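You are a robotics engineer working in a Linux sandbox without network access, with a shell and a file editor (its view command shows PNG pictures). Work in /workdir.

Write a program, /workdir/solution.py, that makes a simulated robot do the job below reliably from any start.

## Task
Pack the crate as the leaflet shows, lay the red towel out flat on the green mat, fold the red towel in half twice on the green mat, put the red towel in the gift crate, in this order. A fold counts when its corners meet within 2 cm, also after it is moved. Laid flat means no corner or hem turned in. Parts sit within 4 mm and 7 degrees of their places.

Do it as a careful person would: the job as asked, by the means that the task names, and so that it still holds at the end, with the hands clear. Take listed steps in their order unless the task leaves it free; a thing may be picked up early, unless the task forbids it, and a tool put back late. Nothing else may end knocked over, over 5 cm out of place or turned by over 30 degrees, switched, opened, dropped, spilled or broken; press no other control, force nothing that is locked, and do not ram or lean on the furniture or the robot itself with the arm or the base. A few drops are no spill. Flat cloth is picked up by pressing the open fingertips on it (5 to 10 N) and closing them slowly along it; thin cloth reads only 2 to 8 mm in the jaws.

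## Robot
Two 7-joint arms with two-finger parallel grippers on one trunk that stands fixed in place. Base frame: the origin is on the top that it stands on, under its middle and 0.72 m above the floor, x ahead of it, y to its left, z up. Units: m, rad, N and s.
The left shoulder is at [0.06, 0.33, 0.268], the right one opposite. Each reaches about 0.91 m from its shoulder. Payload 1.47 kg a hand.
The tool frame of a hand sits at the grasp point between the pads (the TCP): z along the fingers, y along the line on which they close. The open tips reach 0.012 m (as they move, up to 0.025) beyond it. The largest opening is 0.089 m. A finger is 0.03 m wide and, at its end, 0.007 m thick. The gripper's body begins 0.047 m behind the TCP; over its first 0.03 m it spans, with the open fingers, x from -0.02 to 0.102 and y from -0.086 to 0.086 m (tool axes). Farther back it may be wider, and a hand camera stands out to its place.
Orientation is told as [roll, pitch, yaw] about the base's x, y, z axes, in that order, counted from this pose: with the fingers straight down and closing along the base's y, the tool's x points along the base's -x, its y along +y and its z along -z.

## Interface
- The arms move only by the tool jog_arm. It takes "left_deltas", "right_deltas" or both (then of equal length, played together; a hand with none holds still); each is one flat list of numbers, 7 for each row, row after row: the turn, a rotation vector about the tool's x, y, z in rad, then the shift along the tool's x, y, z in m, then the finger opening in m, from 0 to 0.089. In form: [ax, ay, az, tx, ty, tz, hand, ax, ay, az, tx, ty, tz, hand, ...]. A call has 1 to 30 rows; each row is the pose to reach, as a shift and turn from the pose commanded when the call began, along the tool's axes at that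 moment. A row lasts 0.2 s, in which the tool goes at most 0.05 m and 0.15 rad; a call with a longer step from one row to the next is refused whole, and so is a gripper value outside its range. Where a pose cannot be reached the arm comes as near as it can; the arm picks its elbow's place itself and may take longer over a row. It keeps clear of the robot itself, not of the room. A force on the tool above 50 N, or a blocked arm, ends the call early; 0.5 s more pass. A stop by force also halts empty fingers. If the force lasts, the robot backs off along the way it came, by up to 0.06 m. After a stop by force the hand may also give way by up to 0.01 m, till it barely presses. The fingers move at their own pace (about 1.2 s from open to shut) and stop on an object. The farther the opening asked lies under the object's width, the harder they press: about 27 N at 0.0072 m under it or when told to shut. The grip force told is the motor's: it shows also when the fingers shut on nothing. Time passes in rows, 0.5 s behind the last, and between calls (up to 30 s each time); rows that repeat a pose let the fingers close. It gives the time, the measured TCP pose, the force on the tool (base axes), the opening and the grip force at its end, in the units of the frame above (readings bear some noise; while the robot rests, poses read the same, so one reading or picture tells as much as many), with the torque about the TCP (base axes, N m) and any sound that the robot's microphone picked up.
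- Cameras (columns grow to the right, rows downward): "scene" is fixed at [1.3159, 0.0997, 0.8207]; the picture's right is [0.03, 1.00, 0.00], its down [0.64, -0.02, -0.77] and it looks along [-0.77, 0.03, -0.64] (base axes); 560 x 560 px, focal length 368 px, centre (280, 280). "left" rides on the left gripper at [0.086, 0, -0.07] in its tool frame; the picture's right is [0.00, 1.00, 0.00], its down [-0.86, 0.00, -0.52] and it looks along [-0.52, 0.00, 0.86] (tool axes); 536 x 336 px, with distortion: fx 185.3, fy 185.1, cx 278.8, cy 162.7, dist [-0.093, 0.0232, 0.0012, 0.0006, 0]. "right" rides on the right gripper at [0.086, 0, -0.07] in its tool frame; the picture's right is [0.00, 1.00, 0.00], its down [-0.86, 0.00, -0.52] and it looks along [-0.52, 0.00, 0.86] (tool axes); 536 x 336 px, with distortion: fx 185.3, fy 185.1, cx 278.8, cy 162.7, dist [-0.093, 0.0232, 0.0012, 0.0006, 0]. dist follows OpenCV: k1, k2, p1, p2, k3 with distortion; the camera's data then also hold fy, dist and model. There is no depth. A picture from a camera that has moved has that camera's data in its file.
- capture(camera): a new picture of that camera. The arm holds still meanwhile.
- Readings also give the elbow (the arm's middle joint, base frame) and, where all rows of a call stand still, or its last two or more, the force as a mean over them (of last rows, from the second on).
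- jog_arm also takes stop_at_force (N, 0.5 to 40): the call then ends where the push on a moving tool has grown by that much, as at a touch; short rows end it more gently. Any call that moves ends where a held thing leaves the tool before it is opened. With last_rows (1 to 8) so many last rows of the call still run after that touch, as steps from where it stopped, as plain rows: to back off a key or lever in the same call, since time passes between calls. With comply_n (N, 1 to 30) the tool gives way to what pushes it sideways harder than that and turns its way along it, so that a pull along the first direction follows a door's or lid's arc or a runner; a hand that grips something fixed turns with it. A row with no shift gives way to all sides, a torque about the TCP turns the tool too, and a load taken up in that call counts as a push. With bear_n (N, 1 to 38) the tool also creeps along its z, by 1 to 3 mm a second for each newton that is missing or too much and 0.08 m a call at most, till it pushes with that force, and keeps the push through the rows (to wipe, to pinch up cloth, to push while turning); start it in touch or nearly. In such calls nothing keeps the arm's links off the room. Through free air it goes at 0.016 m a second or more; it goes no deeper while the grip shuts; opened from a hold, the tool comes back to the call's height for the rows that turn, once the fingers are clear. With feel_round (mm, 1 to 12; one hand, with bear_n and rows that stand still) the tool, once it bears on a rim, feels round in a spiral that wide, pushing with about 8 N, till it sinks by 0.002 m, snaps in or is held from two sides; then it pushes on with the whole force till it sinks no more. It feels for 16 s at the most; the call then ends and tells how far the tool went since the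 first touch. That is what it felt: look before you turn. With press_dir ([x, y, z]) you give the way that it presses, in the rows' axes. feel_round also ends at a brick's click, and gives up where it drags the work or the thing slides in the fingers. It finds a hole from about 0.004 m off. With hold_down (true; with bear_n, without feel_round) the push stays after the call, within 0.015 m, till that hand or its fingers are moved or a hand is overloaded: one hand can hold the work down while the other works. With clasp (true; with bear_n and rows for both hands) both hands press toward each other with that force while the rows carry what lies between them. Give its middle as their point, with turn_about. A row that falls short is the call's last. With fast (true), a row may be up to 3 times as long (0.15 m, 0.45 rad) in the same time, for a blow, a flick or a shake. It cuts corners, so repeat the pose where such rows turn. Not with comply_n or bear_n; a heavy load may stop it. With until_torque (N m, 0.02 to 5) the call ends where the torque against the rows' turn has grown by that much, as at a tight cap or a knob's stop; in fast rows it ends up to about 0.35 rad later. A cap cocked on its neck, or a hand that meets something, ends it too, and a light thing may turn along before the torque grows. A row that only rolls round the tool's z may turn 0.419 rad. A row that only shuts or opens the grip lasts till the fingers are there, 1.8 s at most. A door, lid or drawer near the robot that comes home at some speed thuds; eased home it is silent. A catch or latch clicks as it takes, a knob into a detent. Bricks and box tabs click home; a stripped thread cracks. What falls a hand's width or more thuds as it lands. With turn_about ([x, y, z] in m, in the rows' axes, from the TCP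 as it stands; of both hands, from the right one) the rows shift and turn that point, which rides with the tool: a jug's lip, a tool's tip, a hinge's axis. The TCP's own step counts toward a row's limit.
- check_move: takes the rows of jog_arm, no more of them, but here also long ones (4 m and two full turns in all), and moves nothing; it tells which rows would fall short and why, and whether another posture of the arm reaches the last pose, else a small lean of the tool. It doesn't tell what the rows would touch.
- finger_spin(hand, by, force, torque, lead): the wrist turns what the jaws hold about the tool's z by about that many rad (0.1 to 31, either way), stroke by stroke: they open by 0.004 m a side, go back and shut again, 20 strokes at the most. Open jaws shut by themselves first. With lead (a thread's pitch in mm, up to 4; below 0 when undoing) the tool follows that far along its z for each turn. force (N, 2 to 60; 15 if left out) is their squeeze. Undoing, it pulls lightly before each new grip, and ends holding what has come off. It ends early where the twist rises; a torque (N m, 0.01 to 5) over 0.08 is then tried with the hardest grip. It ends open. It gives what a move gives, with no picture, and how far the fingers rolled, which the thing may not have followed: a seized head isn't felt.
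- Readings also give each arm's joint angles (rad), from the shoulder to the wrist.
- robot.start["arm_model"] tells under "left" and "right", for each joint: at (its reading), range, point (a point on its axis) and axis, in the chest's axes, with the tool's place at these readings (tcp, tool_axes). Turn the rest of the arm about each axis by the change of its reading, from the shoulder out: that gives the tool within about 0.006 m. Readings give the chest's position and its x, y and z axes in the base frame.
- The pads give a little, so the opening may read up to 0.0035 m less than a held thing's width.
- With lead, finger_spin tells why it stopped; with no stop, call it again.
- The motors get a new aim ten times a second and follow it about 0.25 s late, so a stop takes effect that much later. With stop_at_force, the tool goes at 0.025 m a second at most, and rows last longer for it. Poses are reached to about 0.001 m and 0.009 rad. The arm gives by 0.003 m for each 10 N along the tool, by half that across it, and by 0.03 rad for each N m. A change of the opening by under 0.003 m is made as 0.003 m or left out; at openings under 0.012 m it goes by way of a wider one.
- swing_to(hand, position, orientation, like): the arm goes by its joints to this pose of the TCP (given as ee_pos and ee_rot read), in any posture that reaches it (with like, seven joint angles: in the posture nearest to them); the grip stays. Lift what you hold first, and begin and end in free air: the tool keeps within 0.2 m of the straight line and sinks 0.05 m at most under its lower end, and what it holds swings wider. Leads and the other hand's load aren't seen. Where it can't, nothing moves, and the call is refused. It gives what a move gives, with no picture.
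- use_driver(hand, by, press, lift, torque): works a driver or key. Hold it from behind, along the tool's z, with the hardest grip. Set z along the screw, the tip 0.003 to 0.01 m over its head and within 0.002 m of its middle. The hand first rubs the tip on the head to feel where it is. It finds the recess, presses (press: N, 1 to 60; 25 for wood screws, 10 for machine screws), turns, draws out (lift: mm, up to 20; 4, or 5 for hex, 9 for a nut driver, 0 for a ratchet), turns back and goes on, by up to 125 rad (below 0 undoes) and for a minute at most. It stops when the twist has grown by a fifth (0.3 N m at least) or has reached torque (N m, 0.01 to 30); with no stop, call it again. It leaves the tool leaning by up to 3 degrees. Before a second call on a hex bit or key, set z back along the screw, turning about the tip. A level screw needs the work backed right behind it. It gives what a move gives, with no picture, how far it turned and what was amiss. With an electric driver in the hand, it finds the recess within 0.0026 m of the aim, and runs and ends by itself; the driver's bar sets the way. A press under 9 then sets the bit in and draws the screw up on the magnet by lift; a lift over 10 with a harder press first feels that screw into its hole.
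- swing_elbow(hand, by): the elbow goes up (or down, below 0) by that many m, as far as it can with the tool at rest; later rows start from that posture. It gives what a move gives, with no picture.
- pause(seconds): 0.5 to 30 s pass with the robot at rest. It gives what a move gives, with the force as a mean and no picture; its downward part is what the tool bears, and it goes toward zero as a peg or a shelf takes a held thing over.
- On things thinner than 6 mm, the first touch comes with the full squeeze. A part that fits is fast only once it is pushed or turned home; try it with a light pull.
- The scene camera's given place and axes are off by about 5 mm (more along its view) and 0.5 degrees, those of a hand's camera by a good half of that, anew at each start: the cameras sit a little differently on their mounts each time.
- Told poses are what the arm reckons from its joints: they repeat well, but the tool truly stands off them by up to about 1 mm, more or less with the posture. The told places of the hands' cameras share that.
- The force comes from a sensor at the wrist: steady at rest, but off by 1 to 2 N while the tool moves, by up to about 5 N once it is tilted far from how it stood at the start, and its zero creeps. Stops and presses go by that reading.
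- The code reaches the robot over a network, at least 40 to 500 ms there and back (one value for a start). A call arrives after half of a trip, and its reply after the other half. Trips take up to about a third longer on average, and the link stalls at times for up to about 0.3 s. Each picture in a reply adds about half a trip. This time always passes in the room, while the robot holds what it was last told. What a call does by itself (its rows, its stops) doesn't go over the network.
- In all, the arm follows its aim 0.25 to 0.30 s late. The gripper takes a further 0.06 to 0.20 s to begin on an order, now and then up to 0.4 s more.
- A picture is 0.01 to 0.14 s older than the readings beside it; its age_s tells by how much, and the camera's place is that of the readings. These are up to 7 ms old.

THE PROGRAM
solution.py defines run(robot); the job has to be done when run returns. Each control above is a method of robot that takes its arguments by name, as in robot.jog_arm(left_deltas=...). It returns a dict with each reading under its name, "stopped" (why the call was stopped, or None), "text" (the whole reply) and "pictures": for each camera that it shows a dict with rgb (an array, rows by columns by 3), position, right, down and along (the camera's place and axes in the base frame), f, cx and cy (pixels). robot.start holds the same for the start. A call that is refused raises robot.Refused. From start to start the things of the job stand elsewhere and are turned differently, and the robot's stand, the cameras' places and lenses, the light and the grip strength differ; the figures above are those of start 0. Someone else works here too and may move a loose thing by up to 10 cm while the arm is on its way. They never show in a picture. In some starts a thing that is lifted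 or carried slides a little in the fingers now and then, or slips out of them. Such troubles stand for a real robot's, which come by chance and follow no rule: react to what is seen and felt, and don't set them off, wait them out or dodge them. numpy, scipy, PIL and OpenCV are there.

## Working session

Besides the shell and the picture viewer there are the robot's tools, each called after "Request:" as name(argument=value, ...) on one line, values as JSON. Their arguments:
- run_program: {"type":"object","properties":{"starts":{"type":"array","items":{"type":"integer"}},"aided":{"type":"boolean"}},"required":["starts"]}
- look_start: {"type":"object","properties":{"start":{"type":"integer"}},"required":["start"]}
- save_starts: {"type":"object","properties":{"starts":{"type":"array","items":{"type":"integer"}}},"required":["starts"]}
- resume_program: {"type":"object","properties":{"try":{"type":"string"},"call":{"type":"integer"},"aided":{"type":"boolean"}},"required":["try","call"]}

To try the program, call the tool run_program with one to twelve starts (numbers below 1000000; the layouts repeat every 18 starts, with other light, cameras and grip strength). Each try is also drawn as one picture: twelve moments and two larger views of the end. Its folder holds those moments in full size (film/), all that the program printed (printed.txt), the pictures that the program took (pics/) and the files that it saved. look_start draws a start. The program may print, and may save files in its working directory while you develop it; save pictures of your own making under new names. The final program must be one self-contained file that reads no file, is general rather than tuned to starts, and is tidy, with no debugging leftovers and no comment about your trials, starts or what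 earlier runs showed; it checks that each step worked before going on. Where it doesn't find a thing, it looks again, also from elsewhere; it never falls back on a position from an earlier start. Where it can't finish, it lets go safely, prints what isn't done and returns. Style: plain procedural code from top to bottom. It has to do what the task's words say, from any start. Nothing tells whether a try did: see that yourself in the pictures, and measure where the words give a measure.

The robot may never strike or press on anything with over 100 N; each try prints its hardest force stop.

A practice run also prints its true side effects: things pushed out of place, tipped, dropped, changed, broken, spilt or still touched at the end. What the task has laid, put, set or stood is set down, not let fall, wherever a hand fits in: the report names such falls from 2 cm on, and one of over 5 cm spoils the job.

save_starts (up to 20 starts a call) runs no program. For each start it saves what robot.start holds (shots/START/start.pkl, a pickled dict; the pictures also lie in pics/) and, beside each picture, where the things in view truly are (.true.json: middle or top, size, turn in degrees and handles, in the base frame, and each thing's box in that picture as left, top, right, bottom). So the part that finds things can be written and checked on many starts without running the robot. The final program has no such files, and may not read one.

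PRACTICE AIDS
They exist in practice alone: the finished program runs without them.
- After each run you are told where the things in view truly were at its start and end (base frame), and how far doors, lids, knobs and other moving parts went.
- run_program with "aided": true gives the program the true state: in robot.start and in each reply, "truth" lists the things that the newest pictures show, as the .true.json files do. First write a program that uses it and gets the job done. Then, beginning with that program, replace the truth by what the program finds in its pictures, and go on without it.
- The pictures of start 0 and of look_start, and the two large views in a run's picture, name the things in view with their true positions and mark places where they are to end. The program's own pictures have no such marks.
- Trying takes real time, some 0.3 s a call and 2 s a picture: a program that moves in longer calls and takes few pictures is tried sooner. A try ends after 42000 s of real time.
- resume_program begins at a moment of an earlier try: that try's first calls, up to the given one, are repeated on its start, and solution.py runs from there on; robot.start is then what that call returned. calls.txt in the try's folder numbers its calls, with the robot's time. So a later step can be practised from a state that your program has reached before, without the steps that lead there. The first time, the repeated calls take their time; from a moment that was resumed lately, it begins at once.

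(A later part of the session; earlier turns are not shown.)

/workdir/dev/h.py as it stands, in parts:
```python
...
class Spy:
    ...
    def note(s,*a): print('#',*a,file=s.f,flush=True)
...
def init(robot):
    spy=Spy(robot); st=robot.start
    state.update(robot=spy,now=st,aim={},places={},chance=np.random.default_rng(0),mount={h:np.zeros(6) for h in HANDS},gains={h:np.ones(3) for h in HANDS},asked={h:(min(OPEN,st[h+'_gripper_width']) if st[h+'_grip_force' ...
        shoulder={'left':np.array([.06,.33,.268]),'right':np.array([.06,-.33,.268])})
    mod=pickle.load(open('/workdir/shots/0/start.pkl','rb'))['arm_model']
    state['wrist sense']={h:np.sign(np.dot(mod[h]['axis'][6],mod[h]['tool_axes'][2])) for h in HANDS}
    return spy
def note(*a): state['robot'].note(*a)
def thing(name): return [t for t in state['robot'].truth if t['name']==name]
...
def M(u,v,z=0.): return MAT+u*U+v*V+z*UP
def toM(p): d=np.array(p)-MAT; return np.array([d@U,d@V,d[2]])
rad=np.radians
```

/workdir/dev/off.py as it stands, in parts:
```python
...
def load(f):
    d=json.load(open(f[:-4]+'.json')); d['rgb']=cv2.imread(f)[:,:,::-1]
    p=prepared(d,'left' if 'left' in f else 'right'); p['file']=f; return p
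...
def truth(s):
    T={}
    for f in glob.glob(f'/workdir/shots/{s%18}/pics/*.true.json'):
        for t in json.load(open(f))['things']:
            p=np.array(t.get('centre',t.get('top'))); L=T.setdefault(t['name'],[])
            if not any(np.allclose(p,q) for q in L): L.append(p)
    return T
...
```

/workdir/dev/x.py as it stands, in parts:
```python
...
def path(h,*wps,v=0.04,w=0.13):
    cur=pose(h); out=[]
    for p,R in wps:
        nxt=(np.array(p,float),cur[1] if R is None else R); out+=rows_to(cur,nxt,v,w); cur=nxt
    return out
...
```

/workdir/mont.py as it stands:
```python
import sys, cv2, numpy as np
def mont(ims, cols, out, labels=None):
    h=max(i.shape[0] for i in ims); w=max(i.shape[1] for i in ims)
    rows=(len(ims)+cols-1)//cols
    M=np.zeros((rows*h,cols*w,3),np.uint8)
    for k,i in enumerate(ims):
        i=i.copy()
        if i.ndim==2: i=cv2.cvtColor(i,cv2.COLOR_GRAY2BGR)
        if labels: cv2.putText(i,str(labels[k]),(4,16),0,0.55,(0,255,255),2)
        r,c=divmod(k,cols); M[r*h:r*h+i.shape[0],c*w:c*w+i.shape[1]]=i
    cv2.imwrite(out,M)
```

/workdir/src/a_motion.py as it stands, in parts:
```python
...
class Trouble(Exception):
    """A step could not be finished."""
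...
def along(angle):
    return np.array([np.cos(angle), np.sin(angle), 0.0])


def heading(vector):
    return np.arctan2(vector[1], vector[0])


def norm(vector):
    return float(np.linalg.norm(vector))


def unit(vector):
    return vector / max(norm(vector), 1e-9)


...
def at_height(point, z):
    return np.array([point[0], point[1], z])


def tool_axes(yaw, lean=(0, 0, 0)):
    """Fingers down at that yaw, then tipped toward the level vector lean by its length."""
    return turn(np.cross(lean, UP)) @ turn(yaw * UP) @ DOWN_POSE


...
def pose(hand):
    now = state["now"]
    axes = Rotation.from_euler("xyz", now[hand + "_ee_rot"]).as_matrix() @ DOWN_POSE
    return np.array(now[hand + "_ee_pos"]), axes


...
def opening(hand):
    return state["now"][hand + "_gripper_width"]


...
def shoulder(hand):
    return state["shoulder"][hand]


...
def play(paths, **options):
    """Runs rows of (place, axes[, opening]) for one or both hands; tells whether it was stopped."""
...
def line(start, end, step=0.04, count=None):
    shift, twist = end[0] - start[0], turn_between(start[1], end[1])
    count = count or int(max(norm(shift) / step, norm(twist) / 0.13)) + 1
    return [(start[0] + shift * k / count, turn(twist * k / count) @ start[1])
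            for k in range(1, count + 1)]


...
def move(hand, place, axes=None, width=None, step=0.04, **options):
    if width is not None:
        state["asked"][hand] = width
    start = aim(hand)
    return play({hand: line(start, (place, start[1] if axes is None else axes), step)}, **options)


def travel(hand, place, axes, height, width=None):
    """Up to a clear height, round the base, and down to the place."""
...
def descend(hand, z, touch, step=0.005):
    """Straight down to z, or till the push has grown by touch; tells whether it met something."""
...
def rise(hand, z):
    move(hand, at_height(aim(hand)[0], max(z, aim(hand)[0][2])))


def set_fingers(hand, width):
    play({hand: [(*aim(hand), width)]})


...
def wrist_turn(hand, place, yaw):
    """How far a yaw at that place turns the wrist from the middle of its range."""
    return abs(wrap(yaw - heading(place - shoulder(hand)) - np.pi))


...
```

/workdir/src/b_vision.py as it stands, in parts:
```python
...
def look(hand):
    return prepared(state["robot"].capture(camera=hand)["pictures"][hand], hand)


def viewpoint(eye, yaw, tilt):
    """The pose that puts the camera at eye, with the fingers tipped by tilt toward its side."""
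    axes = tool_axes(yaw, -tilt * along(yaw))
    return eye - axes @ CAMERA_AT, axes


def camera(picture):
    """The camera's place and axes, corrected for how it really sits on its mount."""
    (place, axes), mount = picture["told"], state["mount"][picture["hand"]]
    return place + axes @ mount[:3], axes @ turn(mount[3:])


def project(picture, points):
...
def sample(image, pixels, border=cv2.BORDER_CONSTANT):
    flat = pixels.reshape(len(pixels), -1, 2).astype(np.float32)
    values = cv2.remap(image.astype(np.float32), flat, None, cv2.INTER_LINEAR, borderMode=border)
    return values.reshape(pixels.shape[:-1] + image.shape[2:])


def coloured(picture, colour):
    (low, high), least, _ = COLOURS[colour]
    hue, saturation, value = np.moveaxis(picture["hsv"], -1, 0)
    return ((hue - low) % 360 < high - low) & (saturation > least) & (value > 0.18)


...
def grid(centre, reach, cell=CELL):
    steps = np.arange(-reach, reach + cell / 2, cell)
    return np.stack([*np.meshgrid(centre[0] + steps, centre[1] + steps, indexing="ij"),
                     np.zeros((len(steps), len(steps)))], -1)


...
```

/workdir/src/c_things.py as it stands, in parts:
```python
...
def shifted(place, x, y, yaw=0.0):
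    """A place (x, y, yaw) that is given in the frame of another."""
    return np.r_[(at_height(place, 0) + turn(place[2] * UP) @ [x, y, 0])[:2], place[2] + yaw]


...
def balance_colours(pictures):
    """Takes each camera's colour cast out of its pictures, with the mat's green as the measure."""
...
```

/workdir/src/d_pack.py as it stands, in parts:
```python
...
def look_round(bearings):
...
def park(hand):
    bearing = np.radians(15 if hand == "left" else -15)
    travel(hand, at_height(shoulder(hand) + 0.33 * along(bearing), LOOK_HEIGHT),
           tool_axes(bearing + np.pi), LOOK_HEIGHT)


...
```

```bash
cd /workdir && cat dev/x.py dev/off.py lg.py show.py && ls runs && cat shots/0/pics/000_scene.true.json | head -c 3500
```

```text
import numpy as np, time, json
from scipy.spatial.transform import Rotation as Rot
np.set_printoptions(precision=4,suppress=True,linewidth=160)
R0=np.diag([-1.,1,-1]); UP=np.array([0,0,1.])
S={}
SH={'left':np.array([.06,.33,.268]),'right':np.array([.06,-.33,.268])}
def init(robot):
    S['robot']=robot; S['r']=robot.start; S['w']={h:min(0.089,robot.start[h+'_gripper_width']) if robot.start[h+'_grip_force']<3 else 0.0 for h in('left','right')}
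    S['truth']=robot.start.get('truth')
def rot(yaw,pitch=0,roll=0):
    "yaw, then pitch (+: camera looks more straight down), roll about own axes"
    return Rot.from_euler('xyz',[roll,pitch,yaw]).as_matrix()@R0
def rotd(yaw,pitch=0,roll=0): return rot(*np.radians([yaw,pitch,roll]))
def pose(h):
    r=S['r']; return np.array(r[h+'_ee_pos']),Rot.from_euler('xyz',r[h+'_ee_rot']).as_matrix()@R0
def rows_to(a,b,v=0.04,w=0.13,n=None):
    d=np.array(b[0])-a[0]; t=Rot.from_matrix(a[1].T@b[1]).as_rotvec()
    n=n or int(max(np.linalg.norm(d)/v,np.linalg.norm(t)/w))+1
    return [(a[0]+d*k/n,a[1]@Rot.from_rotvec(t*k/n).as_matrix()) for k in range(1,n+1)]
def send(paths,**kw):
    n=max(len(p) for p in paths.values())
    for i in range(0,n,30):
        args={}
        for h,path in paths.items():
            path=path+[path[-1]]*(n-len(path))
            p0,Rc=pose(h); out=[]
            for row in path[i:i+30]:
                w=row[2] if len(row)>2 else S['w'][h]
                out+=list(Rot.from_matrix(Rc.T@row[1]).as_rotvec())+list(Rc.T@(row[0]-p0))+[w]
                S['w'][h]=w
            args[h+'_deltas']=[float(x) for x in out]
        t=time.time()
        r=S['robot'].jog_arm(**args,**kw); S['r']=r
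        extra=[l for l in r['text'].split('\n') if not l.startswith(('time_s','left_','right_','chest','left joints','right joints'))]
        for h in paths:
            print(f"t={r['time_s']} ({time.time()-t:.1f}) {h} p={r[h+'_ee_pos']} rot={r[h+'_ee_rot']} F={r[h+'_force']} w={r[h+'_gripper_width']} g={r[h+'_grip_force']} q={r[h+'_joint angles']}",extra or '')
        if r['stopped']: break
    return r
def path(h,*wps,v=0.04,w=0.13):
    cur=pose(h); out=[]
    for p,R in wps:
        nxt=(np.array(p,float),cur[1] if R is None else R); out+=rows_to(cur,nxt,v,w); cur=nxt
    return out
def move(h,p,R=None,v=0.04,width=None,**kw):
    if width is not None: S['w'][h]=width
    return send({h:path(h,(p,R),v=v)},**kw)
def move2(pl,Rl,pr,Rr,v=0.04,**kw):
    a=path('left',(pl,Rl),v=v); b=path('right',(pr,Rr),v=v); n=max(len(a),len(b))
    return send({'left':rows_to(pose('left'),a[-1],n=n),'right':rows_to(pose('right'),b[-1],n=n)},**kw)
def grip(h,w,n=1,**kw):
    p,R=pose(h); w0=S['r'][h+'_gripper_width']
    return send({h:[(p,R,w0+(w-w0)*k/n if k<n else w) for k in range(1,n+1)]},**kw)
def swing(h,p,R,like=None):
    kw={'like':[float(x) for x in like]} if like is not None else {}
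    r=S['robot'].swing_to(hand=h,position=[float(x) for x in p],orientation=[float(x) for x in Rot.from_matrix(R@R0).as_euler('xyz')],**kw); S['r']=r
    print(f"swing t={r['time_s']} {h} p={r[h+'_ee_pos']} rot={r[h+'_ee_rot']} q={r[h+'_joint angles']}",r['stopped'])
def cap(c):
    r=S['robot'].capture(camera=c)
    if 'truth' in r: S['truth']=r['truth']
    return r['pictures'][c]
def thing(name):
    return [t for t in S['truth'] if t['name']==name]
def towel(c='scene'):
    cap(c); t=thing('red towel')
    if t: print('TOWEL',{k:v for k,v in t[0].items() if k!='name'}); return t[0]
s_=np.sqrt(.5); U=np.array([-s_,s_,0]); V=np.array([s_,s_,0]); MAT=np.array([0.29,0.368,0.003])
def M(u,v,z=0.): return MAT+u*U+v*V+z*UP
def toM(p): d=np.array(p)-MAT; return np.array([d@U,d@V,d[2]])
def look(z=0.17):
    move('left',M(0,0.0,z+0.03),rotd(-135,20),width=0.089); t=towel('left')
    print('corners uvz',np.array([toM(c) for c in t['own_corners']]).round(3).tolist(),t['lies_open']); return t
def pinch(h,p,R,w=0.05,f=7,n=10):
    p=np.array(p)
    move(h,[p[0],p[1],0.09],R,width=w)
    move(h,[p[0],p[1],0.035],R)
    q,R=pose(h)
    send({h:[(q,R,w)]*8+[(q,R,w*(1-k/n)) for k in range(1,n+1)]},bear_n=f)
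from dev.kin import load_arms,posture,fk,ik,turn
def ori(yaw,lean=0,toward=0):
    "degrees; fingers point `lean` off the vertical, toward base heading `toward`"
    t=np.radians(toward)
    return turn(np.radians(lean)*np.array([np.sin(t),-np.cos(t),0]))@rotd(yaw)
def sw(h,p,R):
    load_arms(S['robot'].start) if 'arm_model' in S['robot'].start else load_arms(__import__('pickle').load(open('/workdir/shots/0/start.pkl','rb')))
    q,e=posture(h,np.array(p,float),R); print('posture',q,round(e,4))
    swing(h,p,R,q)
def uvz(t): print('corners uvz',np.array([toM(c) for c in t['own_corners']]).round(3).tolist(),t['lies_open'],'top',t['top_z'])
def towel(c='scene'):
    cap(c); t=thing('red towel')
    if t: uvz(t[0]); S['t']=t[0]; return t[0]
    print('no towel'); return S.get('t')
def look(z=0.17):
    sw('left',M(0,0.0,z+0.03),rotd(-135,20)); 
    if S['w']['left']<0.08: grip('left',0.089)
    return towel('left')
def pinch(h,p,R,w=0.04,f=7,n=8,sw_=True):
    p=np.array(p); 
    if sw_: sw(h,[p[0],p[1],0.10],R)
    move(h,[p[0],p[1],0.032],R,width=w)
    q,R=pose(h)
    send({h:[(q,R,w)]*4+[(q,R,w*(1-k/n)) for k in range(1,n+1)]},bear_n=f)
CAM=np.array([.086,0,-.07])
def view(h,cam,yaw,pitch,swing_=False):
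    R=rotd(yaw,pitch); p=np.array(cam)-R@CAM
    if swing_: sw(h,p,R)
    else: move(h,p,R)
    return cap(h)
import sys; sys.path.insert(0,'/workdir')
from dev.h import *
import json,os
from mont import mont
state.update(mount={h:np.zeros(6) for h in HANDS},gains={h:np.ones(3) for h in HANDS})
def load(f):
    d=json.load(open(f[:-4]+'.json')); d['rgb']=cv2.imread(f)[:,:,::-1]
    p=prepared(d,'left' if 'left' in f else 'right'); p['file']=f; return p
def loadrun(run): return [load(f) for f in sorted(glob.glob(f'/workdir/runs/{run}/pics/*.png')) if 'scene' not in f]
def truth(s):
    T={}
    for f in glob.glob(f'/workdir/shots/{s%18}/pics/*.true.json'):
        for t in json.load(open(f))['things']:
            p=np.array(t.get('centre',t.get('top'))); L=T.setdefault(t['name'],[])
            if not any(np.allclose(p,q) for q in L): L.append(p)
    return T
def overlay(pic,items,sc=2):
    im=cv2.resize(pic['rgb'][:,:,::-1].clip(0,255).astype(np.uint8),None,fx=sc,fy=sc,interpolation=cv2.INTER_CUBIC)
    for outline,frame,colour in items:
        v,f,q,n,w=find_edges(pic,outline,frame,colour,1.5); uv=project(pic,frame[0]+outline[:,0]@frame[1].T)
        for a,b,o in zip(uv[v],q[v],f[v]):
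            cv2.circle(im,tuple(np.round((a+.5)*sc-.5).astype(int).tolist()),1,(255,0,0),-1)
            if o: cv2.circle(im,tuple(np.round((b+.5)*sc-.5).astype(int).tolist()),1,(0,0,255),-1)
    return im
import sys,glob,re
# lg.py run [pattern] : compact log
d=sorted(glob.glob(f'runs/{sys.argv[1]}*'))
for r in d:
    if len(d)>1: print('==',r)
    for l in open(r+'/log.txt'):
        l=l.rstrip()
        if 'capture' in l[:14] or 'every row is in reach' in l: continue
        if len(sys.argv)>2 and not re.search(sys.argv[2],l): continue
        if len(sys.argv)<4: l=re.sub(r" q=\[.*?\]","",l)
        l=re.sub(r", 'box': \[.*?\]|'size': \[.*?\], |'name': ","",l).replace(', ',',').replace("'","")
        print(l[:330])
import sys,glob,cv2,os
from mont import mont
# show.py run cam scale cols [first last]
run,cam=sys.argv[1],sys.argv[2]; sc=float(sys.argv[3]); cols=int(sys.argv[4])
d=glob.glob(f'runs/{run}*')[0]
f=sorted(x for x in glob.glob(d+'/pics/*.png') if any(c in os.path.basename(x) for c in cam.split(',')))
if len(sys.argv)>5: f=f[int(sys.argv[5]):(int(sys.argv[6]) if len(sys.argv)>6 else None)]
mont([cv2.resize(cv2.imread(x),None,fx=sc,fy=sc,interpolation=cv2.INTER_CUBIC if sc>1 else cv2.INTER_AREA) for x in f],cols,'viz/a.png',[os.path.basename(x)[:-4] for x in f]); print(len(f))
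002_start7
003_start0
004_start0
005_start0
006_start0
007_start4
008_start0
009_start0
010_start0
011_start0
012_start0
013_start0
013_start1
013_start2
013_start3
014_start0
015_start0
016_start1
016_start14
016_start29
016_start3
016_start7
016_start9
017_start14
017_start3
017_start7
018_start0
019_start0
020_start0
021_start0
022_start0
023_start0
024_start0
025_start1
025_start2
025_start3
025_start4
025_start5
025_start6
{"time_s": 0.0, "things": [{"name": "long divider", "centre": [0.544, 0.057, 0.031], "size": [0.234, 0.004, 0.05], "yaw": -135.0, "tilt": 0, "foot_top_z": [0.006, 0.056], "box": [228, 292, 285, 342]}, {"name": "short divider", "centre": [0.47, 0.067, 0.031], "size": [0.088, 0.004, 0.05], "yaw": -135.0, "tilt": 0, "foot_top_z": [0.006, 0.056], "box": [248, 287, 270, 312]}, {"name": "short divider", "centre": [0.428, 0.11, 0.031], "size": [0.088, 0.004, 0.05], "yaw": -135.0, "tilt": 0, "foot_top_z": [0.006, 0.056], "box": [262, 277, 283, 302]}, {"name": "greeting board", "centre": [0.527, 0.166, 0.049], "size": [0.056, 0.004, 0.085], "yaw": 135.0, "tilt": 0, "foot_top_z": [0.006, 0.091], "box": [285, 291, 299, 321]}, {"name": "tea tin", "centre": [0.68, 0.007, 0.035], "size": [0.053, 0.053, 0.07], "yaw": -120.0, "tilt": 0, "foot_top_z": [0.0, 0.07], "box": [225, 336, 247, 368]}, {"name": "candle tin", "centre": [0.754, 0.131, 0.031], "size": [0.053, 0.053, 0.062], "yaw": 161.0, "tilt": 0, "foot_top_z": [0.0, 0.062], "box": [273, 359, 295, 390]}, {"name": "cocoa tin", "centre": [0.668, 0.228, 0.033], "size": [0.053, 0.053, 0.066], "yaw": 122.0, "tilt": 0, "foot_top_z": [0.0, 0.066], "box": [308, 331, 329, 361]}, {"name": "red towel", "centre": [0.336, 0.376, 0.029], "corners": [[0.262, 0.455, 0.024], [0.393, 0.276, 0.004], [0.435, 0.316, 0.017], [0.306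, 0.47, 0.028]], "top_z": 0.073, "own_corners": [[0.353, 0.35, 0.004], [0.265, 0.429, 0.004], [0.355, 0.317, 0.061], [0.426, 0.28, 0.004]], "lies_open": 0.21, "box": [321, 252, 374, 294]}, {"name": "green mat", "top": [0.29, 0.368, 0.003], "size": [0.456, 0.346], "yaw": 135.0}, {"name": "gift crate", "top": [0.064, 0.686, 0.005], "size": [0.232, 0.185], "yaw": 135.0}, {"name": "gift crate leaflet", "centre": [0.383, -0.143, 0.133], "size": [0.42, 0.193, 0.265], "yaw": 133.0, "tilt": 0, "foot_top_z": [0.0, 0.265], "box": [103, 191, 261, 340]}]}
```

View /workdir/start0/pics/000_scene.png

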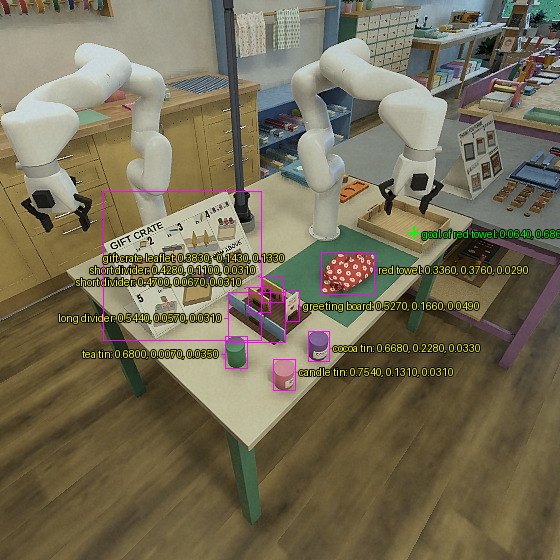

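```bash
cd /workdir && cat dev/kin.py && tail -3 runs/024_start0/calls.txt | cut -c1-200; ls runs/024_start0; python - <<'E'
import sys; sys.path.insert(0,'/workdir')
from dev.off import *
for s in range(18):
    T=truth(s)
    if 'gift crate leaflet' in T: print(s,toM(T['gift crate leaflet'][0]).round(3), toM(T['red towel'][0]).round(3))
E
python show.py 006 right,left 0.7 3
```

```text
import numpy as np, cv2
UP=np.array([0,0,1.]); R0=np.diag([-1.,1,-1])
ARM={}
def turn(v): return cv2.Rodrigues(np.asarray(v,float))[0]
def rotvec(R):
    from scipy.spatial.transform import Rotation
    return Rotation.from_matrix(R).as_rotvec()
def load_arms(start):
    chest=np.array(start['chest position'])
    for h in('left','right'):
        m=start['arm_model'][h]
        ARM[h]=dict(at=np.array(m['at']),rng=np.array(m['range']),pt=np.array(m['point'])+chest,ax=np.array([a/np.linalg.norm(a) for a in np.array(m['axis'])]),
                    tcp=np.array(m['tcp'])+chest,R=np.array(m['tool_axes']).T)
def fk(h,q):
    m=ARM[h]; R=np.eye(3); t=np.zeros(3); P=np.empty((7,3)); A=np.empty((7,3))
    for i in range(7):
        P[i]=R@m['pt'][i]+t; A[i]=R@m['ax'][i]
        R=R@turn(m['ax'][i]*(q[i]-m['at'][i])); t=P[i]-R@m['pt'][i]
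    return R@m['tcp']+t,R@m['R'],P,A
def ik(h,p,R,q,keep=1.0,iters=40):
    m=ARM[h]; q=np.array(q,float)
    for _ in range(iters):
        t,Rt,P,A=fk(h,q)
        e=np.r_[p-t,0.3*cv2.Rodrigues(R@Rt.T)[0].ravel(),-0.02*keep*q[2]]
        J=np.vstack([np.cross(A,t-P).T,0.3*A.T,[0,0,0.02*keep,0,0,0,0]])
        d=np.linalg.solve(J.T@J+1e-4*np.eye(7),J.T@e)
        q+=d*min(1,0.4/np.abs(d).max()) if np.abs(d).max()>0 else 0
        q[:6]=np.clip(q[:6],m['rng'][:6,0]+.02,m['rng'][:6,1]-.02)
        if np.abs(d).max()<2e-3: break
    return q,np.linalg.norm(e[:6])
def posture(h,p,R):
    s=ARM[h]['pt'][0]; w=p-0.247*R[:,2]-s
    head=np.arctan2(w[1],w[0]); sg=np.sign(ARM[h]['ax'][0,2])
    q=np.array([sg*head,0.0,0,1.9,0,1.2,0])
    Rt=fk(h,q)[1]; A=fk(h,q)[3]
    x=R[:,0]-np.dot(R[:,0],A[6])*A[6]
    q[6]=np.arctan2(np.cross(Rt[:,0],x)@A[6],Rt[:,0]@x)
    q,e=ik(h,p,R,q)
    q[6]=(q[6]+np.pi)%(2*np.pi)-np.pi
    return q,e
229 489.9 s jog_arm
230 491.7 s jog_arm
231 493.2 s jog_arm
calls.txt
film
film.png
log.txt
pics
printed.txt
solution.py
0 [-0.427 -0.296  0.13 ] [-0.027  0.038  0.026]
1 [-0.433 -0.329  0.13 ] [0.025 0.06  0.021]
2 [-0.418 -0.291  0.13 ] [-0.044  0.     0.021]
3 [-0.395 -0.292  0.13 ] [-0.021  0.057  0.022]
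4 [-0.402 -0.277  0.13 ] [-0.077 -0.005  0.021]
5 [-0.425 -0.282  0.13 ] [-0.051 -0.038  0.021]
6 [-0.392 -0.302  0.13 ] [0.05  0.029 0.021]
7 [-0.59  -0.39   0.133] [-0.457  0.049  0.024]
8 [-0.417 -0.298  0.13 ] [ 0.008 -0.037  0.024]
9 [-0.381 -0.305  0.13 ] [-0.074  0.021  0.019]
10 [-0.361 -0.303  0.13 ] [0.058 0.003 0.023]
12 [-0.419 -0.293  0.13 ] [-0.035 -0.035  0.021]
13 [-0.449 -0.281  0.13 ] [ 0.028 -0.002  0.022]
15 [-0.431 -0.306  0.13 ] [-0.02   0.028  0.019]
16 [-0.449 -0.279  0.13 ] [-0.058 -0.018  0.023]
17 [-0.432 -0.301  0.13 ] [ 0.019 -0.023  0.023]
10
```

View /workdir/viz/a.png

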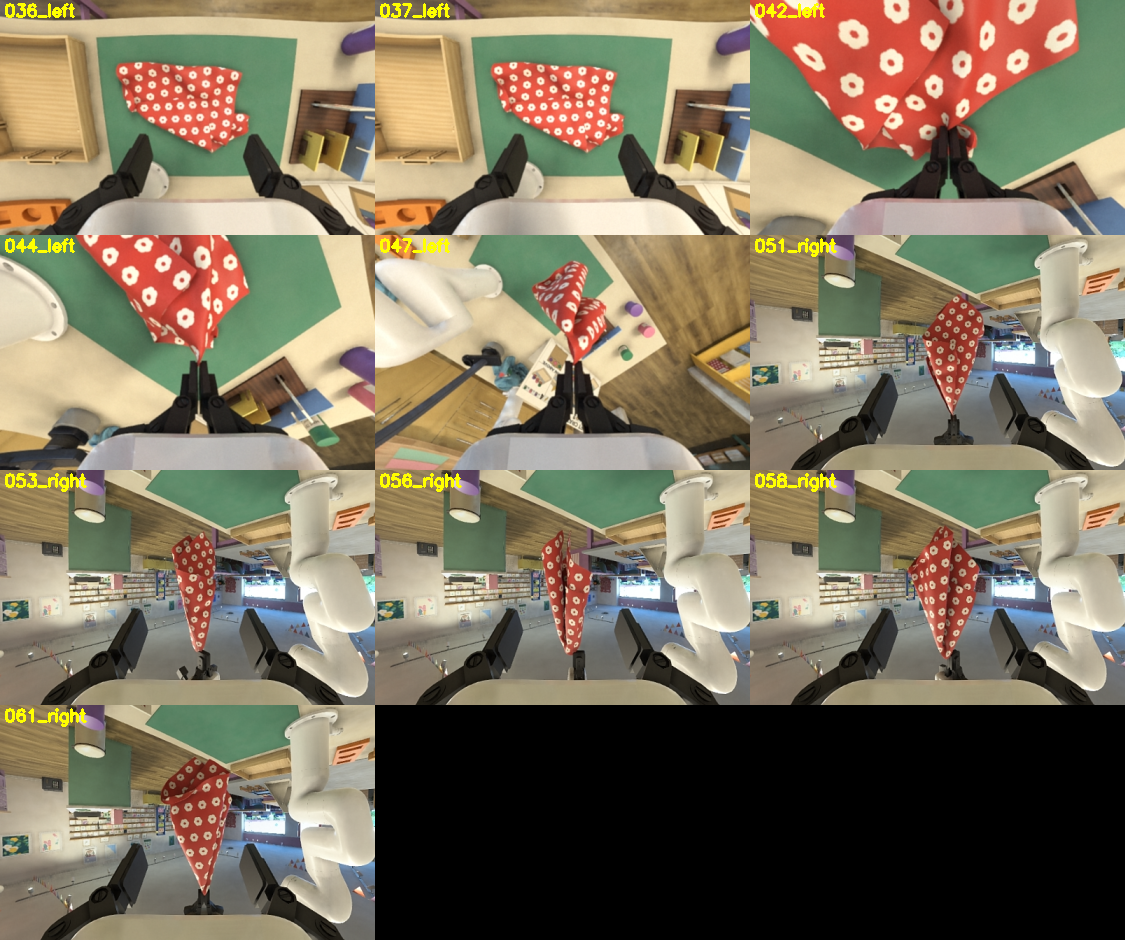

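```bash
cd /workdir && cat > src/e_towel.py <<'E'
# ---------------------------------------------------------------- seeing the towel

TOWEL = np.array([0.375, 0.27])
MAP_CELL = 0.002


def other(hand):
    return HANDS[hand == "left"]


def on_mat(u, v, z=0.0):
    return at_height(shifted(state["mat"], u, v), MAT_TOP + z)


def disc(radius):
    return cv2.getStructuringElement(cv2.MORPH_ELLIPSE, (2 * radius + 1,) * 2)


def largest_part(mask):
    parts, count = ndimage.label(mask)
    return parts == 1 + np.argmax(np.bincount(parts.ravel(), minlength=2)[1:])


def cloth_on(picture, points):
    """Which points of a grid with 2 mm between them the towel covers, its white flowers included."""
    hue, saturation, value = np.moveaxis(picture["hsv"], -1, 0)
    red = coloured(picture, "red") & picture["free"]
    pale = (saturation < 0.45) & (value > 0.55) & ~coloured(picture, "green") & picture["free"]
    red, pale = np.moveaxis(sample(np.dstack([red, pale]), project(picture, points)) > 0.5, -1, 0)
    red = cv2.morphologyEx(red.astype(np.uint8), cv2.MORPH_OPEN, disc(1))
    parts, count = ndimage.label(pale)
    flowers = pale & (np.bincount(parts.ravel()) < 200)[parts]
    cloth = cv2.morphologyEx(red | flowers, cv2.MORPH_CLOSE, disc(3))
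    return ndimage.binary_fill_holes(largest_part(cloth & cv2.dilate(red, disc(7))))


def towel_map(hand, centre, z=0.004):
    """The towel's outline on the table, as seen from above that place."""
    yaw = state["mat"][2] + np.pi / 2
    yaw = min(yaw, yaw + np.pi, key=lambda yaw: wrist_turn(hand, centre, yaw))
    travel(hand, *viewpoint(at_height(centre, 0.36), yaw, 0.2), 0.2, OPEN)
    cells = grid(centre, 0.4, MAP_CELL) + (MAT_TOP + z) * UP
    return cells[cloth_on(look(hand), cells)]


# ---------------------------------------------------------------- taking hold of it

def pinch(hand, point, closing, width=0.05, press=7.0):
    """Presses the open fingertips on the cloth and closes them slowly; tells whether they hold it."""
    yaw = min(closing + np.pi / 2, closing - np.pi / 2, key=lambda yaw: wrist_turn(hand, point, yaw))
    travel(hand, at_height(point, 0.06), tool_axes(yaw), 0.12, width)
    descend(hand, 0.032, press)
    widths = np.r_[[width] * 4, np.linspace(width, 0, 9)[1:]]
    play({hand: [(*aim(hand), width) for width in widths]}, bear_n=press)
    rise(hand, 0.05)
    return holds_cloth(hand)


def holds_cloth(hand):
    return opening(hand) > 0.001


def pointing(hand):
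    """The way that a hand points when it holds the towel in the air."""
    return heading(state["hanging"] - shoulder(hand)) + (0.95 if hand == "left" else 0.0)


def level_hand(hand):
    return tool_axes(pointing(hand) + np.pi, 1.4 * along(pointing(hand)))


def lowest_point(hand, top):
    """Where the lowest point is of the towel that hangs from top, from views of the free hand."""
    ahead, aside = along(pointing(hand)), along(pointing(hand) + np.pi / 2)
    tip, rays = top - 0.3 * UP, []
    for side in (0.0, -0.07, 0.07):
        travel(hand, at_height(top, tip[2]) - 0.16 * ahead + side * aside, level_hand(hand), 0.0, OPEN)
        picture = look(hand)
        eye = camera(picture)[0]
        across = np.cross(UP, unit(at_height(top - eye, 0)))
        plane = (top + np.arange(-0.16, 0.16, MAP_CELL)[:, None] * across
                 - np.arange(0, 0.6, MAP_CELL)[:, None, None] * UP)
        points = plane[cloth_on(picture, plane)]
        tip = points[points[:, 2] < points[:, 2].min() + 0.005].mean(0)
        rays.append((eye, np.eye(3) - np.outer(unit(tip - eye), unit(tip - eye))))
        note("tip", toM(tip))
    return np.linalg.solve(sum(off for _, off in rays[1:]), sum(off @ eye for eye, off in rays[1:]))


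def take_lowest(hand):
    """Takes the lowest point of the towel that the other hand holds up; gives the length between."""
    top = pose(other(hand))[0]
    tip = lowest_point(hand, top)
    note("lowest", toM(tip), norm(top - tip), corners())
    axes = level_hand(hand)
    grip = tip + 0.012 * UP
    move(hand, grip - 0.1 * along(pointing(hand)))
    move(hand, grip, step=0.02)
    set_fingers(hand, 0.0)
    return norm(top - tip)


def change_hands(hand, height):
    """This hand rises with the towel while the other one sinks aside and lets go."""
    giver = other(hand)
    low, high = aim(hand)[0], aim(giver)[0]
    end, length = at_height(state["hanging"], height), 0.75 * norm(high - low)
    paths = {hand: [], giver: []}
    for share in np.linspace(0, 1, 21)[1:]:
        place, angle = low + share * (end - low), share * 2.4
        apart = norm(high - low) + min(1, 4 * share) * (length - norm(high - low))
        paths[hand].append((place, aim(hand)[1]))
        paths[giver].append((place + apart * np.cos(angle) * UP
                             - 0.7 * apart * np.sin(angle) * along(pointing(giver)), aim(giver)[1]))
    play(paths)
    set_fingers(giver, OPEN)
E
cat >> dev/h.py <<'E'
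def corners():
    t=thing('red towel')
    return (np.array([toM(c) for c in t[0]['own_corners']]).round(3).tolist(),t[0]['lies_open'],t[0]['top_z']) if t else None
def packed(robot):
    r=init(robot); state.update(pickle.load(open('/workdir/dev/state0.pkl','rb')))
    state['mat']=np.array([0.29,0.368,rad(-45)]); state['hanging']=M(-0.15,0.05); return r
def shot(c='scene'):
    state['robot'].capture(camera=c); note('towel',corners())
E
cat > solution.py <<'E'
import sys; sys.path.insert(0,'/workdir')
from dev.h import *
def run(robot):
    r=packed(robot)
    pts=towel_map('left',M(0,0.02)); c=pts.mean(0); tip=pts[np.argmax(np.linalg.norm(pts-c,axis=1))]
    note('tip',toM(tip),toM(c),corners())
    d=unit(c-tip); note(pinch('left',tip+0.012*d,heading(d)))
    travel('left',at_height(state['hanging'],0.78),level_hand('left'),0.5); shot()
    take_lowest('right'); shot()
    change_hands('right',0.68); shot()
    take_lowest('left'); shot()
E
```

```text
(no output)
```

Request:
resume_program(try="024_start0", call=231, aided=true)

```text
start 0: the program crashed; ended at 544 s after 22 calls; force stops 0; side effects: gc leaflet is still touched; gc towel is still touched; picture: runs/026_start0/film.png
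truly, at the start (base frame, m): long divider middle [0.544, 0.057, 0.031], turned -135.0 degrees; short divider middle [0.47, 0.067, 0.031], turned -135.0 degrees; short divider middle [0.428, 0.11, 0.031], turned -135.0 degrees; greeting board middle [0.527, 0.166, 0.049], turned 135.0 degrees; tea tin middle [0.68, 0.007, 0.035], turned -120.0 degrees; candle tin middle [0.754, 0.131, 0.031], turned 161.0 degrees; cocoa tin middle [0.668, 0.228, 0.033], turned 122.0 degrees; red towel middle [0.336, 0.376, 0.029], its own corners [[0.353, 0.35, 0.004], [0.265, 0.429, 0.004], [0.355, 0.317, 0.061], [0.426, 0.28, 0.004]], 21% lying open; green mat top [0.29, 0.368, 0.003], turned 135.0 degrees; gift crate top [0.064, 0.686, 0.005], turned 135.0 degrees; gift crate leaflet middle [0.383, -0.143, 0.133], turned 133.0 degrees
truly, at the end (base frame, m): long divider middle [-0.004, 0.619, 0.03], turned -45.0 degrees; short divider middle [-0.001, 0.567, 0.03], turned -135.0 degrees; short divider middle [-0.056, 0.622, 0.03], turned -136.0 degrees; greeting board middle [-0.1, 0.504, 0.002], turned -50.0 degrees; tea tin middle [0.024, 0.533, 0.04], turned 41.0 degrees; candle tin middle [-0.034, 0.59, 0.036], turned -48.0 degrees; cocoa tin middle [-0.088, 0.646, 0.038], turned -94.0 degrees; red towel middle [0.463, 0.325, 0.578], its own corners [[0.449, 0.292, 0.398], [0.44, 0.295, 0.728], [0.422, 0.286, 0.63], [0.503, 0.381, 0.369]], 13% lying open; green mat top [0.29, 0.368, 0.003], turned 135.0 degrees; gift crate top [0.065, 0.687, 0.005], turned 135.0 degrees
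Traceback (most recent call last):
  File "solution.py", line 10, in run
    change_hands('right',0.68); shot()
    ~~~~~~~~~~~~^^^^^^^^^^^^^^
  File "src", line 947, in change_hands
  File "src", line 120, in play
  File "/workdir/dev/h.py", line 10, in call
    try: r=getattr(s.r,name)(**kw)
           ~~~~~~~~~~~~~~~~~^^^^^^
Refused: row 1 steps farther than a row can; nothing moved
```

```bash
cd /workdir && python lg.py 026 . q | cut -c1-260 && python show.py 026 left,right,scene 0.7 3
```

```text
1 jog_a t=497.3 (4) l n=16 p=[0.2538,0.3311,0.2729] r=[0.0,0.211,-2.358] F=[-0.1,0.5,0.2] T=[-0.07,0.0,-0.01] w=0.0888 g=0.1 q=[-0.63,-1.4,0.44,2.74,0.37,1.56,0.31]
2 swing t=499.2 (1) l n=0 p=[0.254,0.3319,0.2731] r=[0.004,0.208,-2.356] F=[0.0,0.2,0.0] T=[-0.02,0.0,0.0] w=0.0888 g=0.0 q=[0.16,-1.21,0.02,2.76,-0.14,1.47,0.96] {by: 0.3} [left hand out of reach,approached as far as the arm can: row 1]
# tip [0.0933 0.0653 0.004 ] [-0.0349  0.0396  0.004 ] ([[-0.057,0.032,0.001],[0.061,0.025,0.001],[-0.082,0.01,0.058],[-0.158,0.034,0.001]],0.21,0.073)
4 jog_a t=503.2 (6) l n=8 p=[0.2763,0.4694,0.0595] r=[0.0,-0.003,-2.55] F=[0.0,0.2,0.4] T=[-0.02,0.0,0.0] w=0.0497 g=0.1 q=[0.03,-0.48,-0.74,2.96,-0.56,0.63,0.4]
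5 swing t=504.6 (4) l n=0 p=[0.2762,0.4694,0.0597] r=[0.0,-0.003,-2.55] F=[0.1,0.3,0.3] T=[-0.02,0.01,0.0] w=0.0497 g=0.0 q=[-0.08,-0.44,-0.62,2.96,-0.46,0.6,0.33] {by: 0.3} [left hand out of reach,approached as far as the arm can: row 1]
6 jog_a t=506.8 (6) l n=6 p=[0.2767,0.4696,0.0327] r=[0.0,-0.003,-2.55] F=[-0.3,0.3,1.7] T=[-0.05,-0.03,-0.01] w=0.0499 g=0.3 q=[-0.04,-0.3,-0.66,2.98,-0.44,0.44,0.31] {stop_at_force: 7.0}
7 jog_a t=516.5 (44) l n=12 p=[0.2769,0.4689,0.0297] r=[0.005,0.002,-2.553] F=[0.5,-1.6,6.4] T=[-0.11,-0.03,0.0] w=0.0023 g=8.4 q=[-0.04,-0.28,-0.67,2.98,-0.43,0.41,0.3] {bear_n: 7.0}
8 jog_a t=517.6 (4) l n=1 p=[0.2762,0.4688,0.0466] r=[0.002,0.0,-2.553] F=[0.0,0.0,0.2] T=[0.02,0.0,0.0] w=0.0023 g=7.5 q=[-0.07,-0.38,-0.63,2.98,-0.45,0.52,0.32]
# True
9 jog_a t=523.8 (22) l n=26 p=[0.4366,0.2958,0.7761] r=[-0.032,1.394,-2.309] F=[-0.4,0.5,-0.8] T=[-0.03,-0.06,-0.11] w=0.0023 g=7.6 q=[-0.04,-0.35,0.52,1.4,-1.14,1.51,1.07]
10 swing t=525.4 (4) l n=0 p=[0.4364,0.2963,0.7766] r=[-0.032,1.396,-2.311] F=[0.0,0.4,-0.3] T=[-0.08,-0.01,-0.03] w=0.0023 g=8.4 q=[0.48,-0.29,0.22,1.39,-1.35,1.67,1.11] {by: 0.3} [left hand out of reach,approached as far as the arm can: row 1]
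# towel ([[-0.18,0.088,0.395],[-0.178,0.061,0.722],[-0.181,0.042,0.625],[-0.118,0.124,0.362]],0.13,0.785)
12 jog_a t=531.0 (14) r n=20 p=[0.3545,0.1589,0.4771] r=[0.021,1.402,-2.089] F=[0.8,2.4,0.5] T=[-0.11,0.05,-0.09] w=0.0888 g=0.1 q=[1.45,-0.24,-0.31,2.36,0.32,-0.42,-0.35]
# tip [-0.1715  0.0571  0.3685]
14 jog_a t=533.4 (4) r n=4 p=[0.4148,0.1225,0.3716] r=[0.012,1.401,-2.093] F=[1.5,2.3,0.4] T=[-0.12,0.08,0.01] w=0.0888 g=0.1 q=[1.65,0.01,-0.91,2.46,-0.42,-0.77,0.27]
# tip [-0.16    0.0564  0.3925]
16 jog_a t=535.7 (5) r n=4 p=[0.294,0.1938,0.3954] r=[0.007,1.4,-2.1] F=[0.9,2.3,0.4] T=[-0.11,0.06,-0.06] w=0.0888 g=0.1 q=[1.81,-0.06,-0.48,2.44,0.47,-0.7,-0.35]
# tip [-0.0907  0.0573  0.3886]
# lowest [-0.0571  0.2273  0.3205] 0.49515307276093506 ([[-0.175,0.088,0.395],[-0.179,0.062,0.722],[-0.182,0.042,0.626],[-0.112,0.12,0.362]],0.13,0.785)
18 jog_a t=538.8 (6) r n=7 p=[0.4397,0.4029,0.3359] r=[0.002,1.398,-2.105] F=[1.3,1.9,0.6] T=[-0.12,0.07,0.02] w=0.0888 g=0.0 q=[1.33,0.82,-0.39,1.4,-0.07,-0.44,0.34]
19 jog_a t=540.7 (6) r n=6 p=[0.4793,0.47,0.3392] r=[0.0,1.4,-2.107] F=[1.6,1.9,-0.8] T=[0.03,0.01,0.06] w=0.0888 g=0.0 q=[1.12,1.28,-0.18,0.49,-0.12,-0.03,0.3]  [right hand out of reach,approached as far as the arm can: row 5 (row 5: the arm is stretched; sho
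20 jog_a t=543.1 (7) r n=1 p=[0.4804,0.4694,0.3367] r=[-0.009,1.398,-2.11] F=[1.4,2.3,0.3] T=[-0.09,0.07,0.0] w=0.0 g=19.3 q=[1.11,1.29,-0.16,0.49,-0.13,-0.03,0.29]  [the right upper arm leant on something,up to 26 N]
# towel ([[-0.165,0.058,0.395],[-0.157,0.055,0.725],[-0.151,0.036,0.626],[-0.141,0.16,0.366]],0.13,0.785)
22 jog_arm REFUSED row 1 steps farther than a row can; nothing moved
6
```

View /workdir/viz/a.png

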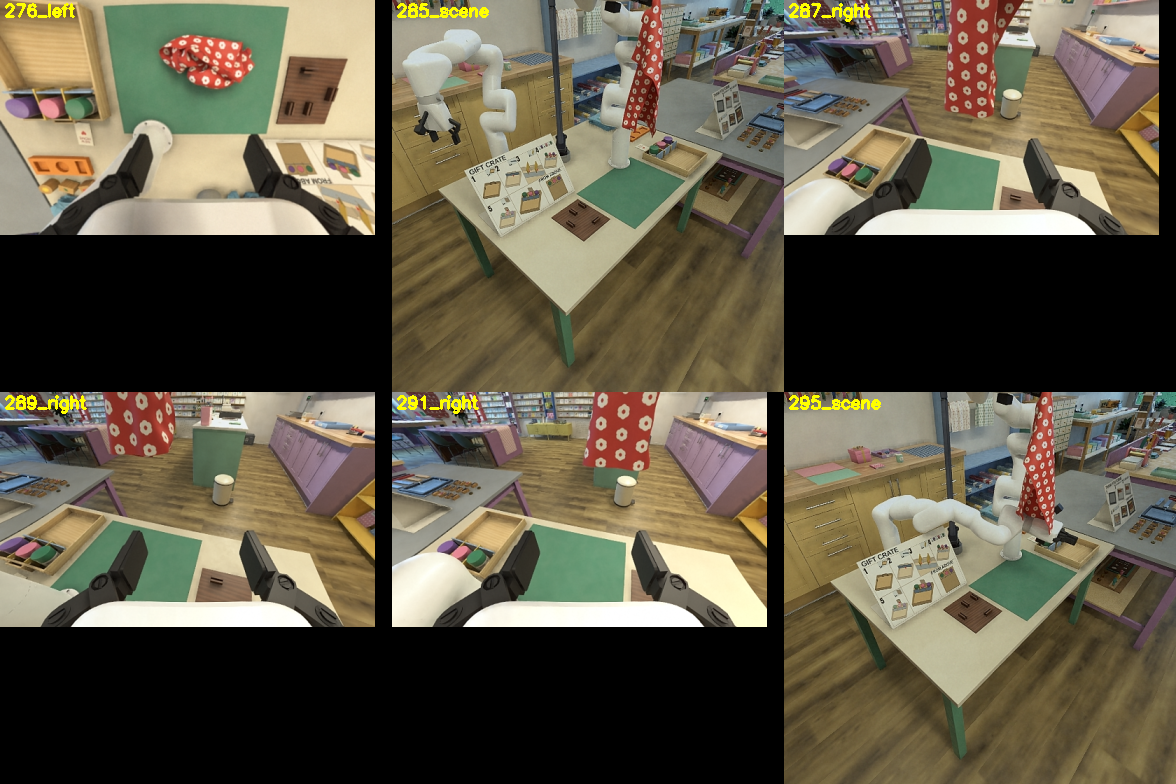

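```bash
cd /workdir && python - <<'E'
s=open('src/e_towel.py').read()
i=s.index('def pointing(hand)')
s=s[:i]+'''def pointing(hand):
    """The way that a hand points when it holds the towel in the air."""
    return heading(state["hanging"] - shoulder(hand)) + (1.0 if hand == "left" else 0.0)


def level_hand(hand, lean=1.4):
    return tool_axes(pointing(hand) + np.pi, lean * along(pointing(hand)))


def farthest_seen(picture, top):
    """The towel's point that seems farthest from top, taken to lie in the upright plane under it."""
    across = np.cross(UP, unit(at_height(top - camera(picture)[0], 0)))
    plane = (top + np.arange(-0.2, 0.2, MAP_CELL)[:, None] * across
             - np.arange(0, 0.65, MAP_CELL)[:, None, None] * UP)
    points = plane[cloth_on(picture, plane)]
    if len(points) < 300:
        raise Trouble("the towel does not hang from the hand")
    return points[np.argmax(np.linalg.norm((points - top) * [1.3, 1.3, 1], axis=1))]


def matched_point(pictures, seen):
    """Moves a point along the last picture's line of sight to where all show the same pattern round it."""
    eye = camera(pictures[-1])[0]
    offsets = grid((0, 0), 0.04, MAP_CELL).reshape(-1, 3)
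    patch = seen + offsets[:, :1] * np.cross(UP, unit(seen - eye)) + offsets[:, 1:2] * UP
    scales = np.arange(0.45, 1.55, 0.01)
    patches = eye + scales[:, None, None] * (patch - eye)
    reds = [sample(cv2.GaussianBlur(coloured(picture, "red") * 1.0, (0, 0), 2.5), project(picture, patches))
            for picture in pictures]
    weights = np.exp(-(offsets ** 2).sum(1) / (2 * 0.02 ** 2))
    unlike = sum((red - reds[-1]) ** 2 @ weights for red in reds[:-1])
    note("match", unlike.min() / weights.sum(), np.median(unlike) / weights.sum())
    return eye + scales[np.argmin(unlike)] * (seen - eye)


def lowest_corner(hand, top):
    """Where the lowest corner is of the towel that hangs from top, from views of the free hand."""
    ahead, aside = along(pointing(hand)), along(pointing(hand) + np.pi / 2)
    tip, pictures = top - 0.28 * UP, []
    for side in (0.0, -0.05, 0.05, 0.0):
        z = max(tip[2], top[2] - 0.45)
        travel(hand, at_height(top, z) - 0.17 * ahead + side * aside, level_hand(hand), 0.0, OPEN)
        pictures.append(look(hand))
        tip = farthest_seen(pictures[-1], top)
        note("tip", toM(tip))
    return matched_point(pictures[1:], tip)


def take_lowest(hand):
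    """Takes the lowest corner of the towel that the other hand holds up; gives the length between."""
    top = pose(other(hand))[0]
    tip = lowest_corner(hand, top)
    note("lowest", toM(tip), norm(top - tip), corners())
    grip = tip + 0.012 * UP
    move(hand, grip - 0.09 * along(pointing(hand)))
    move(hand, grip, step=0.02)
    set_fingers(hand, 0.0)
    return norm(top - tip)


def carry(goals, step=0.03, **options):
    """Moves both hands together in straight lines to their (place, axes)."""
    count = max(len(line(aim(hand), goal, step)) for hand, goal in goals.items())
    return play({hand: line(aim(hand), goal, count=count) for hand, goal in goals.items()}, **options)


def change_hands(hand, height):
    """This hand rises with the towel while the other one sinks aside and lets go."""
    giver = other(hand)
    low, high = aim(hand)[0], aim(giver)[0]
    aside = -0.65 * norm(high - low) * along(pointing(giver))
    middle, end = at_height(state["hanging"], (low[2] + high[2]) / 2), at_height(state["hanging"], height)
    carry({hand: (middle, level_hand(hand)), giver: (middle + aside, level_hand(giver))})
    carry({hand: (end, level_hand(hand, 1.7)), giver: (end + aside - 0.7 * norm(aside) * UP, level_hand(giver))})
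    set_fingers(giver, OPEN)
'''
open('src/e_towel.py','w').write(s)
E
cat >> dev/h.py <<'E'
def bare(robot):
    r=init(robot); state['mat']=np.array([0.29,0.368,rad(-45)]); state['hanging']=M(-0.15,-0.01)
    P=look_round({'right':[40]}); park('right'); P+=look_round({'left':[15]}); balance_colours(P); return r
def guarded(f):
    def run(robot):
        try: f(robot)
        except Exception as e:
            import traceback; note('FAILED',repr(e),[(x.name,x.lineno) for x in traceback.extract_tb(e.__traceback__)][1:5])
    return run
E
cat > solution.py <<'E'
import sys; sys.path.insert(0,'/workdir')
from dev.h import *
@guarded
def run(robot):
    r=bare(robot)
    pts=towel_map('left',M(0,0.02)); c=pts.mean(0); pts=pts[np.linalg.norm((pts-shoulder('left'))[:,:2],axis=1)>0.24]; tip=pts[np.argmax(np.linalg.norm(pts-c,axis=1))]
    note('tip',toM(tip),toM(c),corners())
    d=unit(c-tip); note(pinch('left',tip+0.012*d,heading(d)))
    H={'left':0.84,'right':0.72}
    travel('left',at_height(state['hanging'],H['left']),level_hand('left',1.7),0.5); shot()
    h='right'
    for k in range(4):
        L=take_lowest(h); note('LENGTH',h,L,opening(h),toM(pose(h)[0]),toM(pose(other(h))[0])); shot()
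        if not holds_cloth(h): continue
        if L>0.43: break
        change_hands(h,H[h]); shot(); h=other(h)
E
```

```text
(no output)
```

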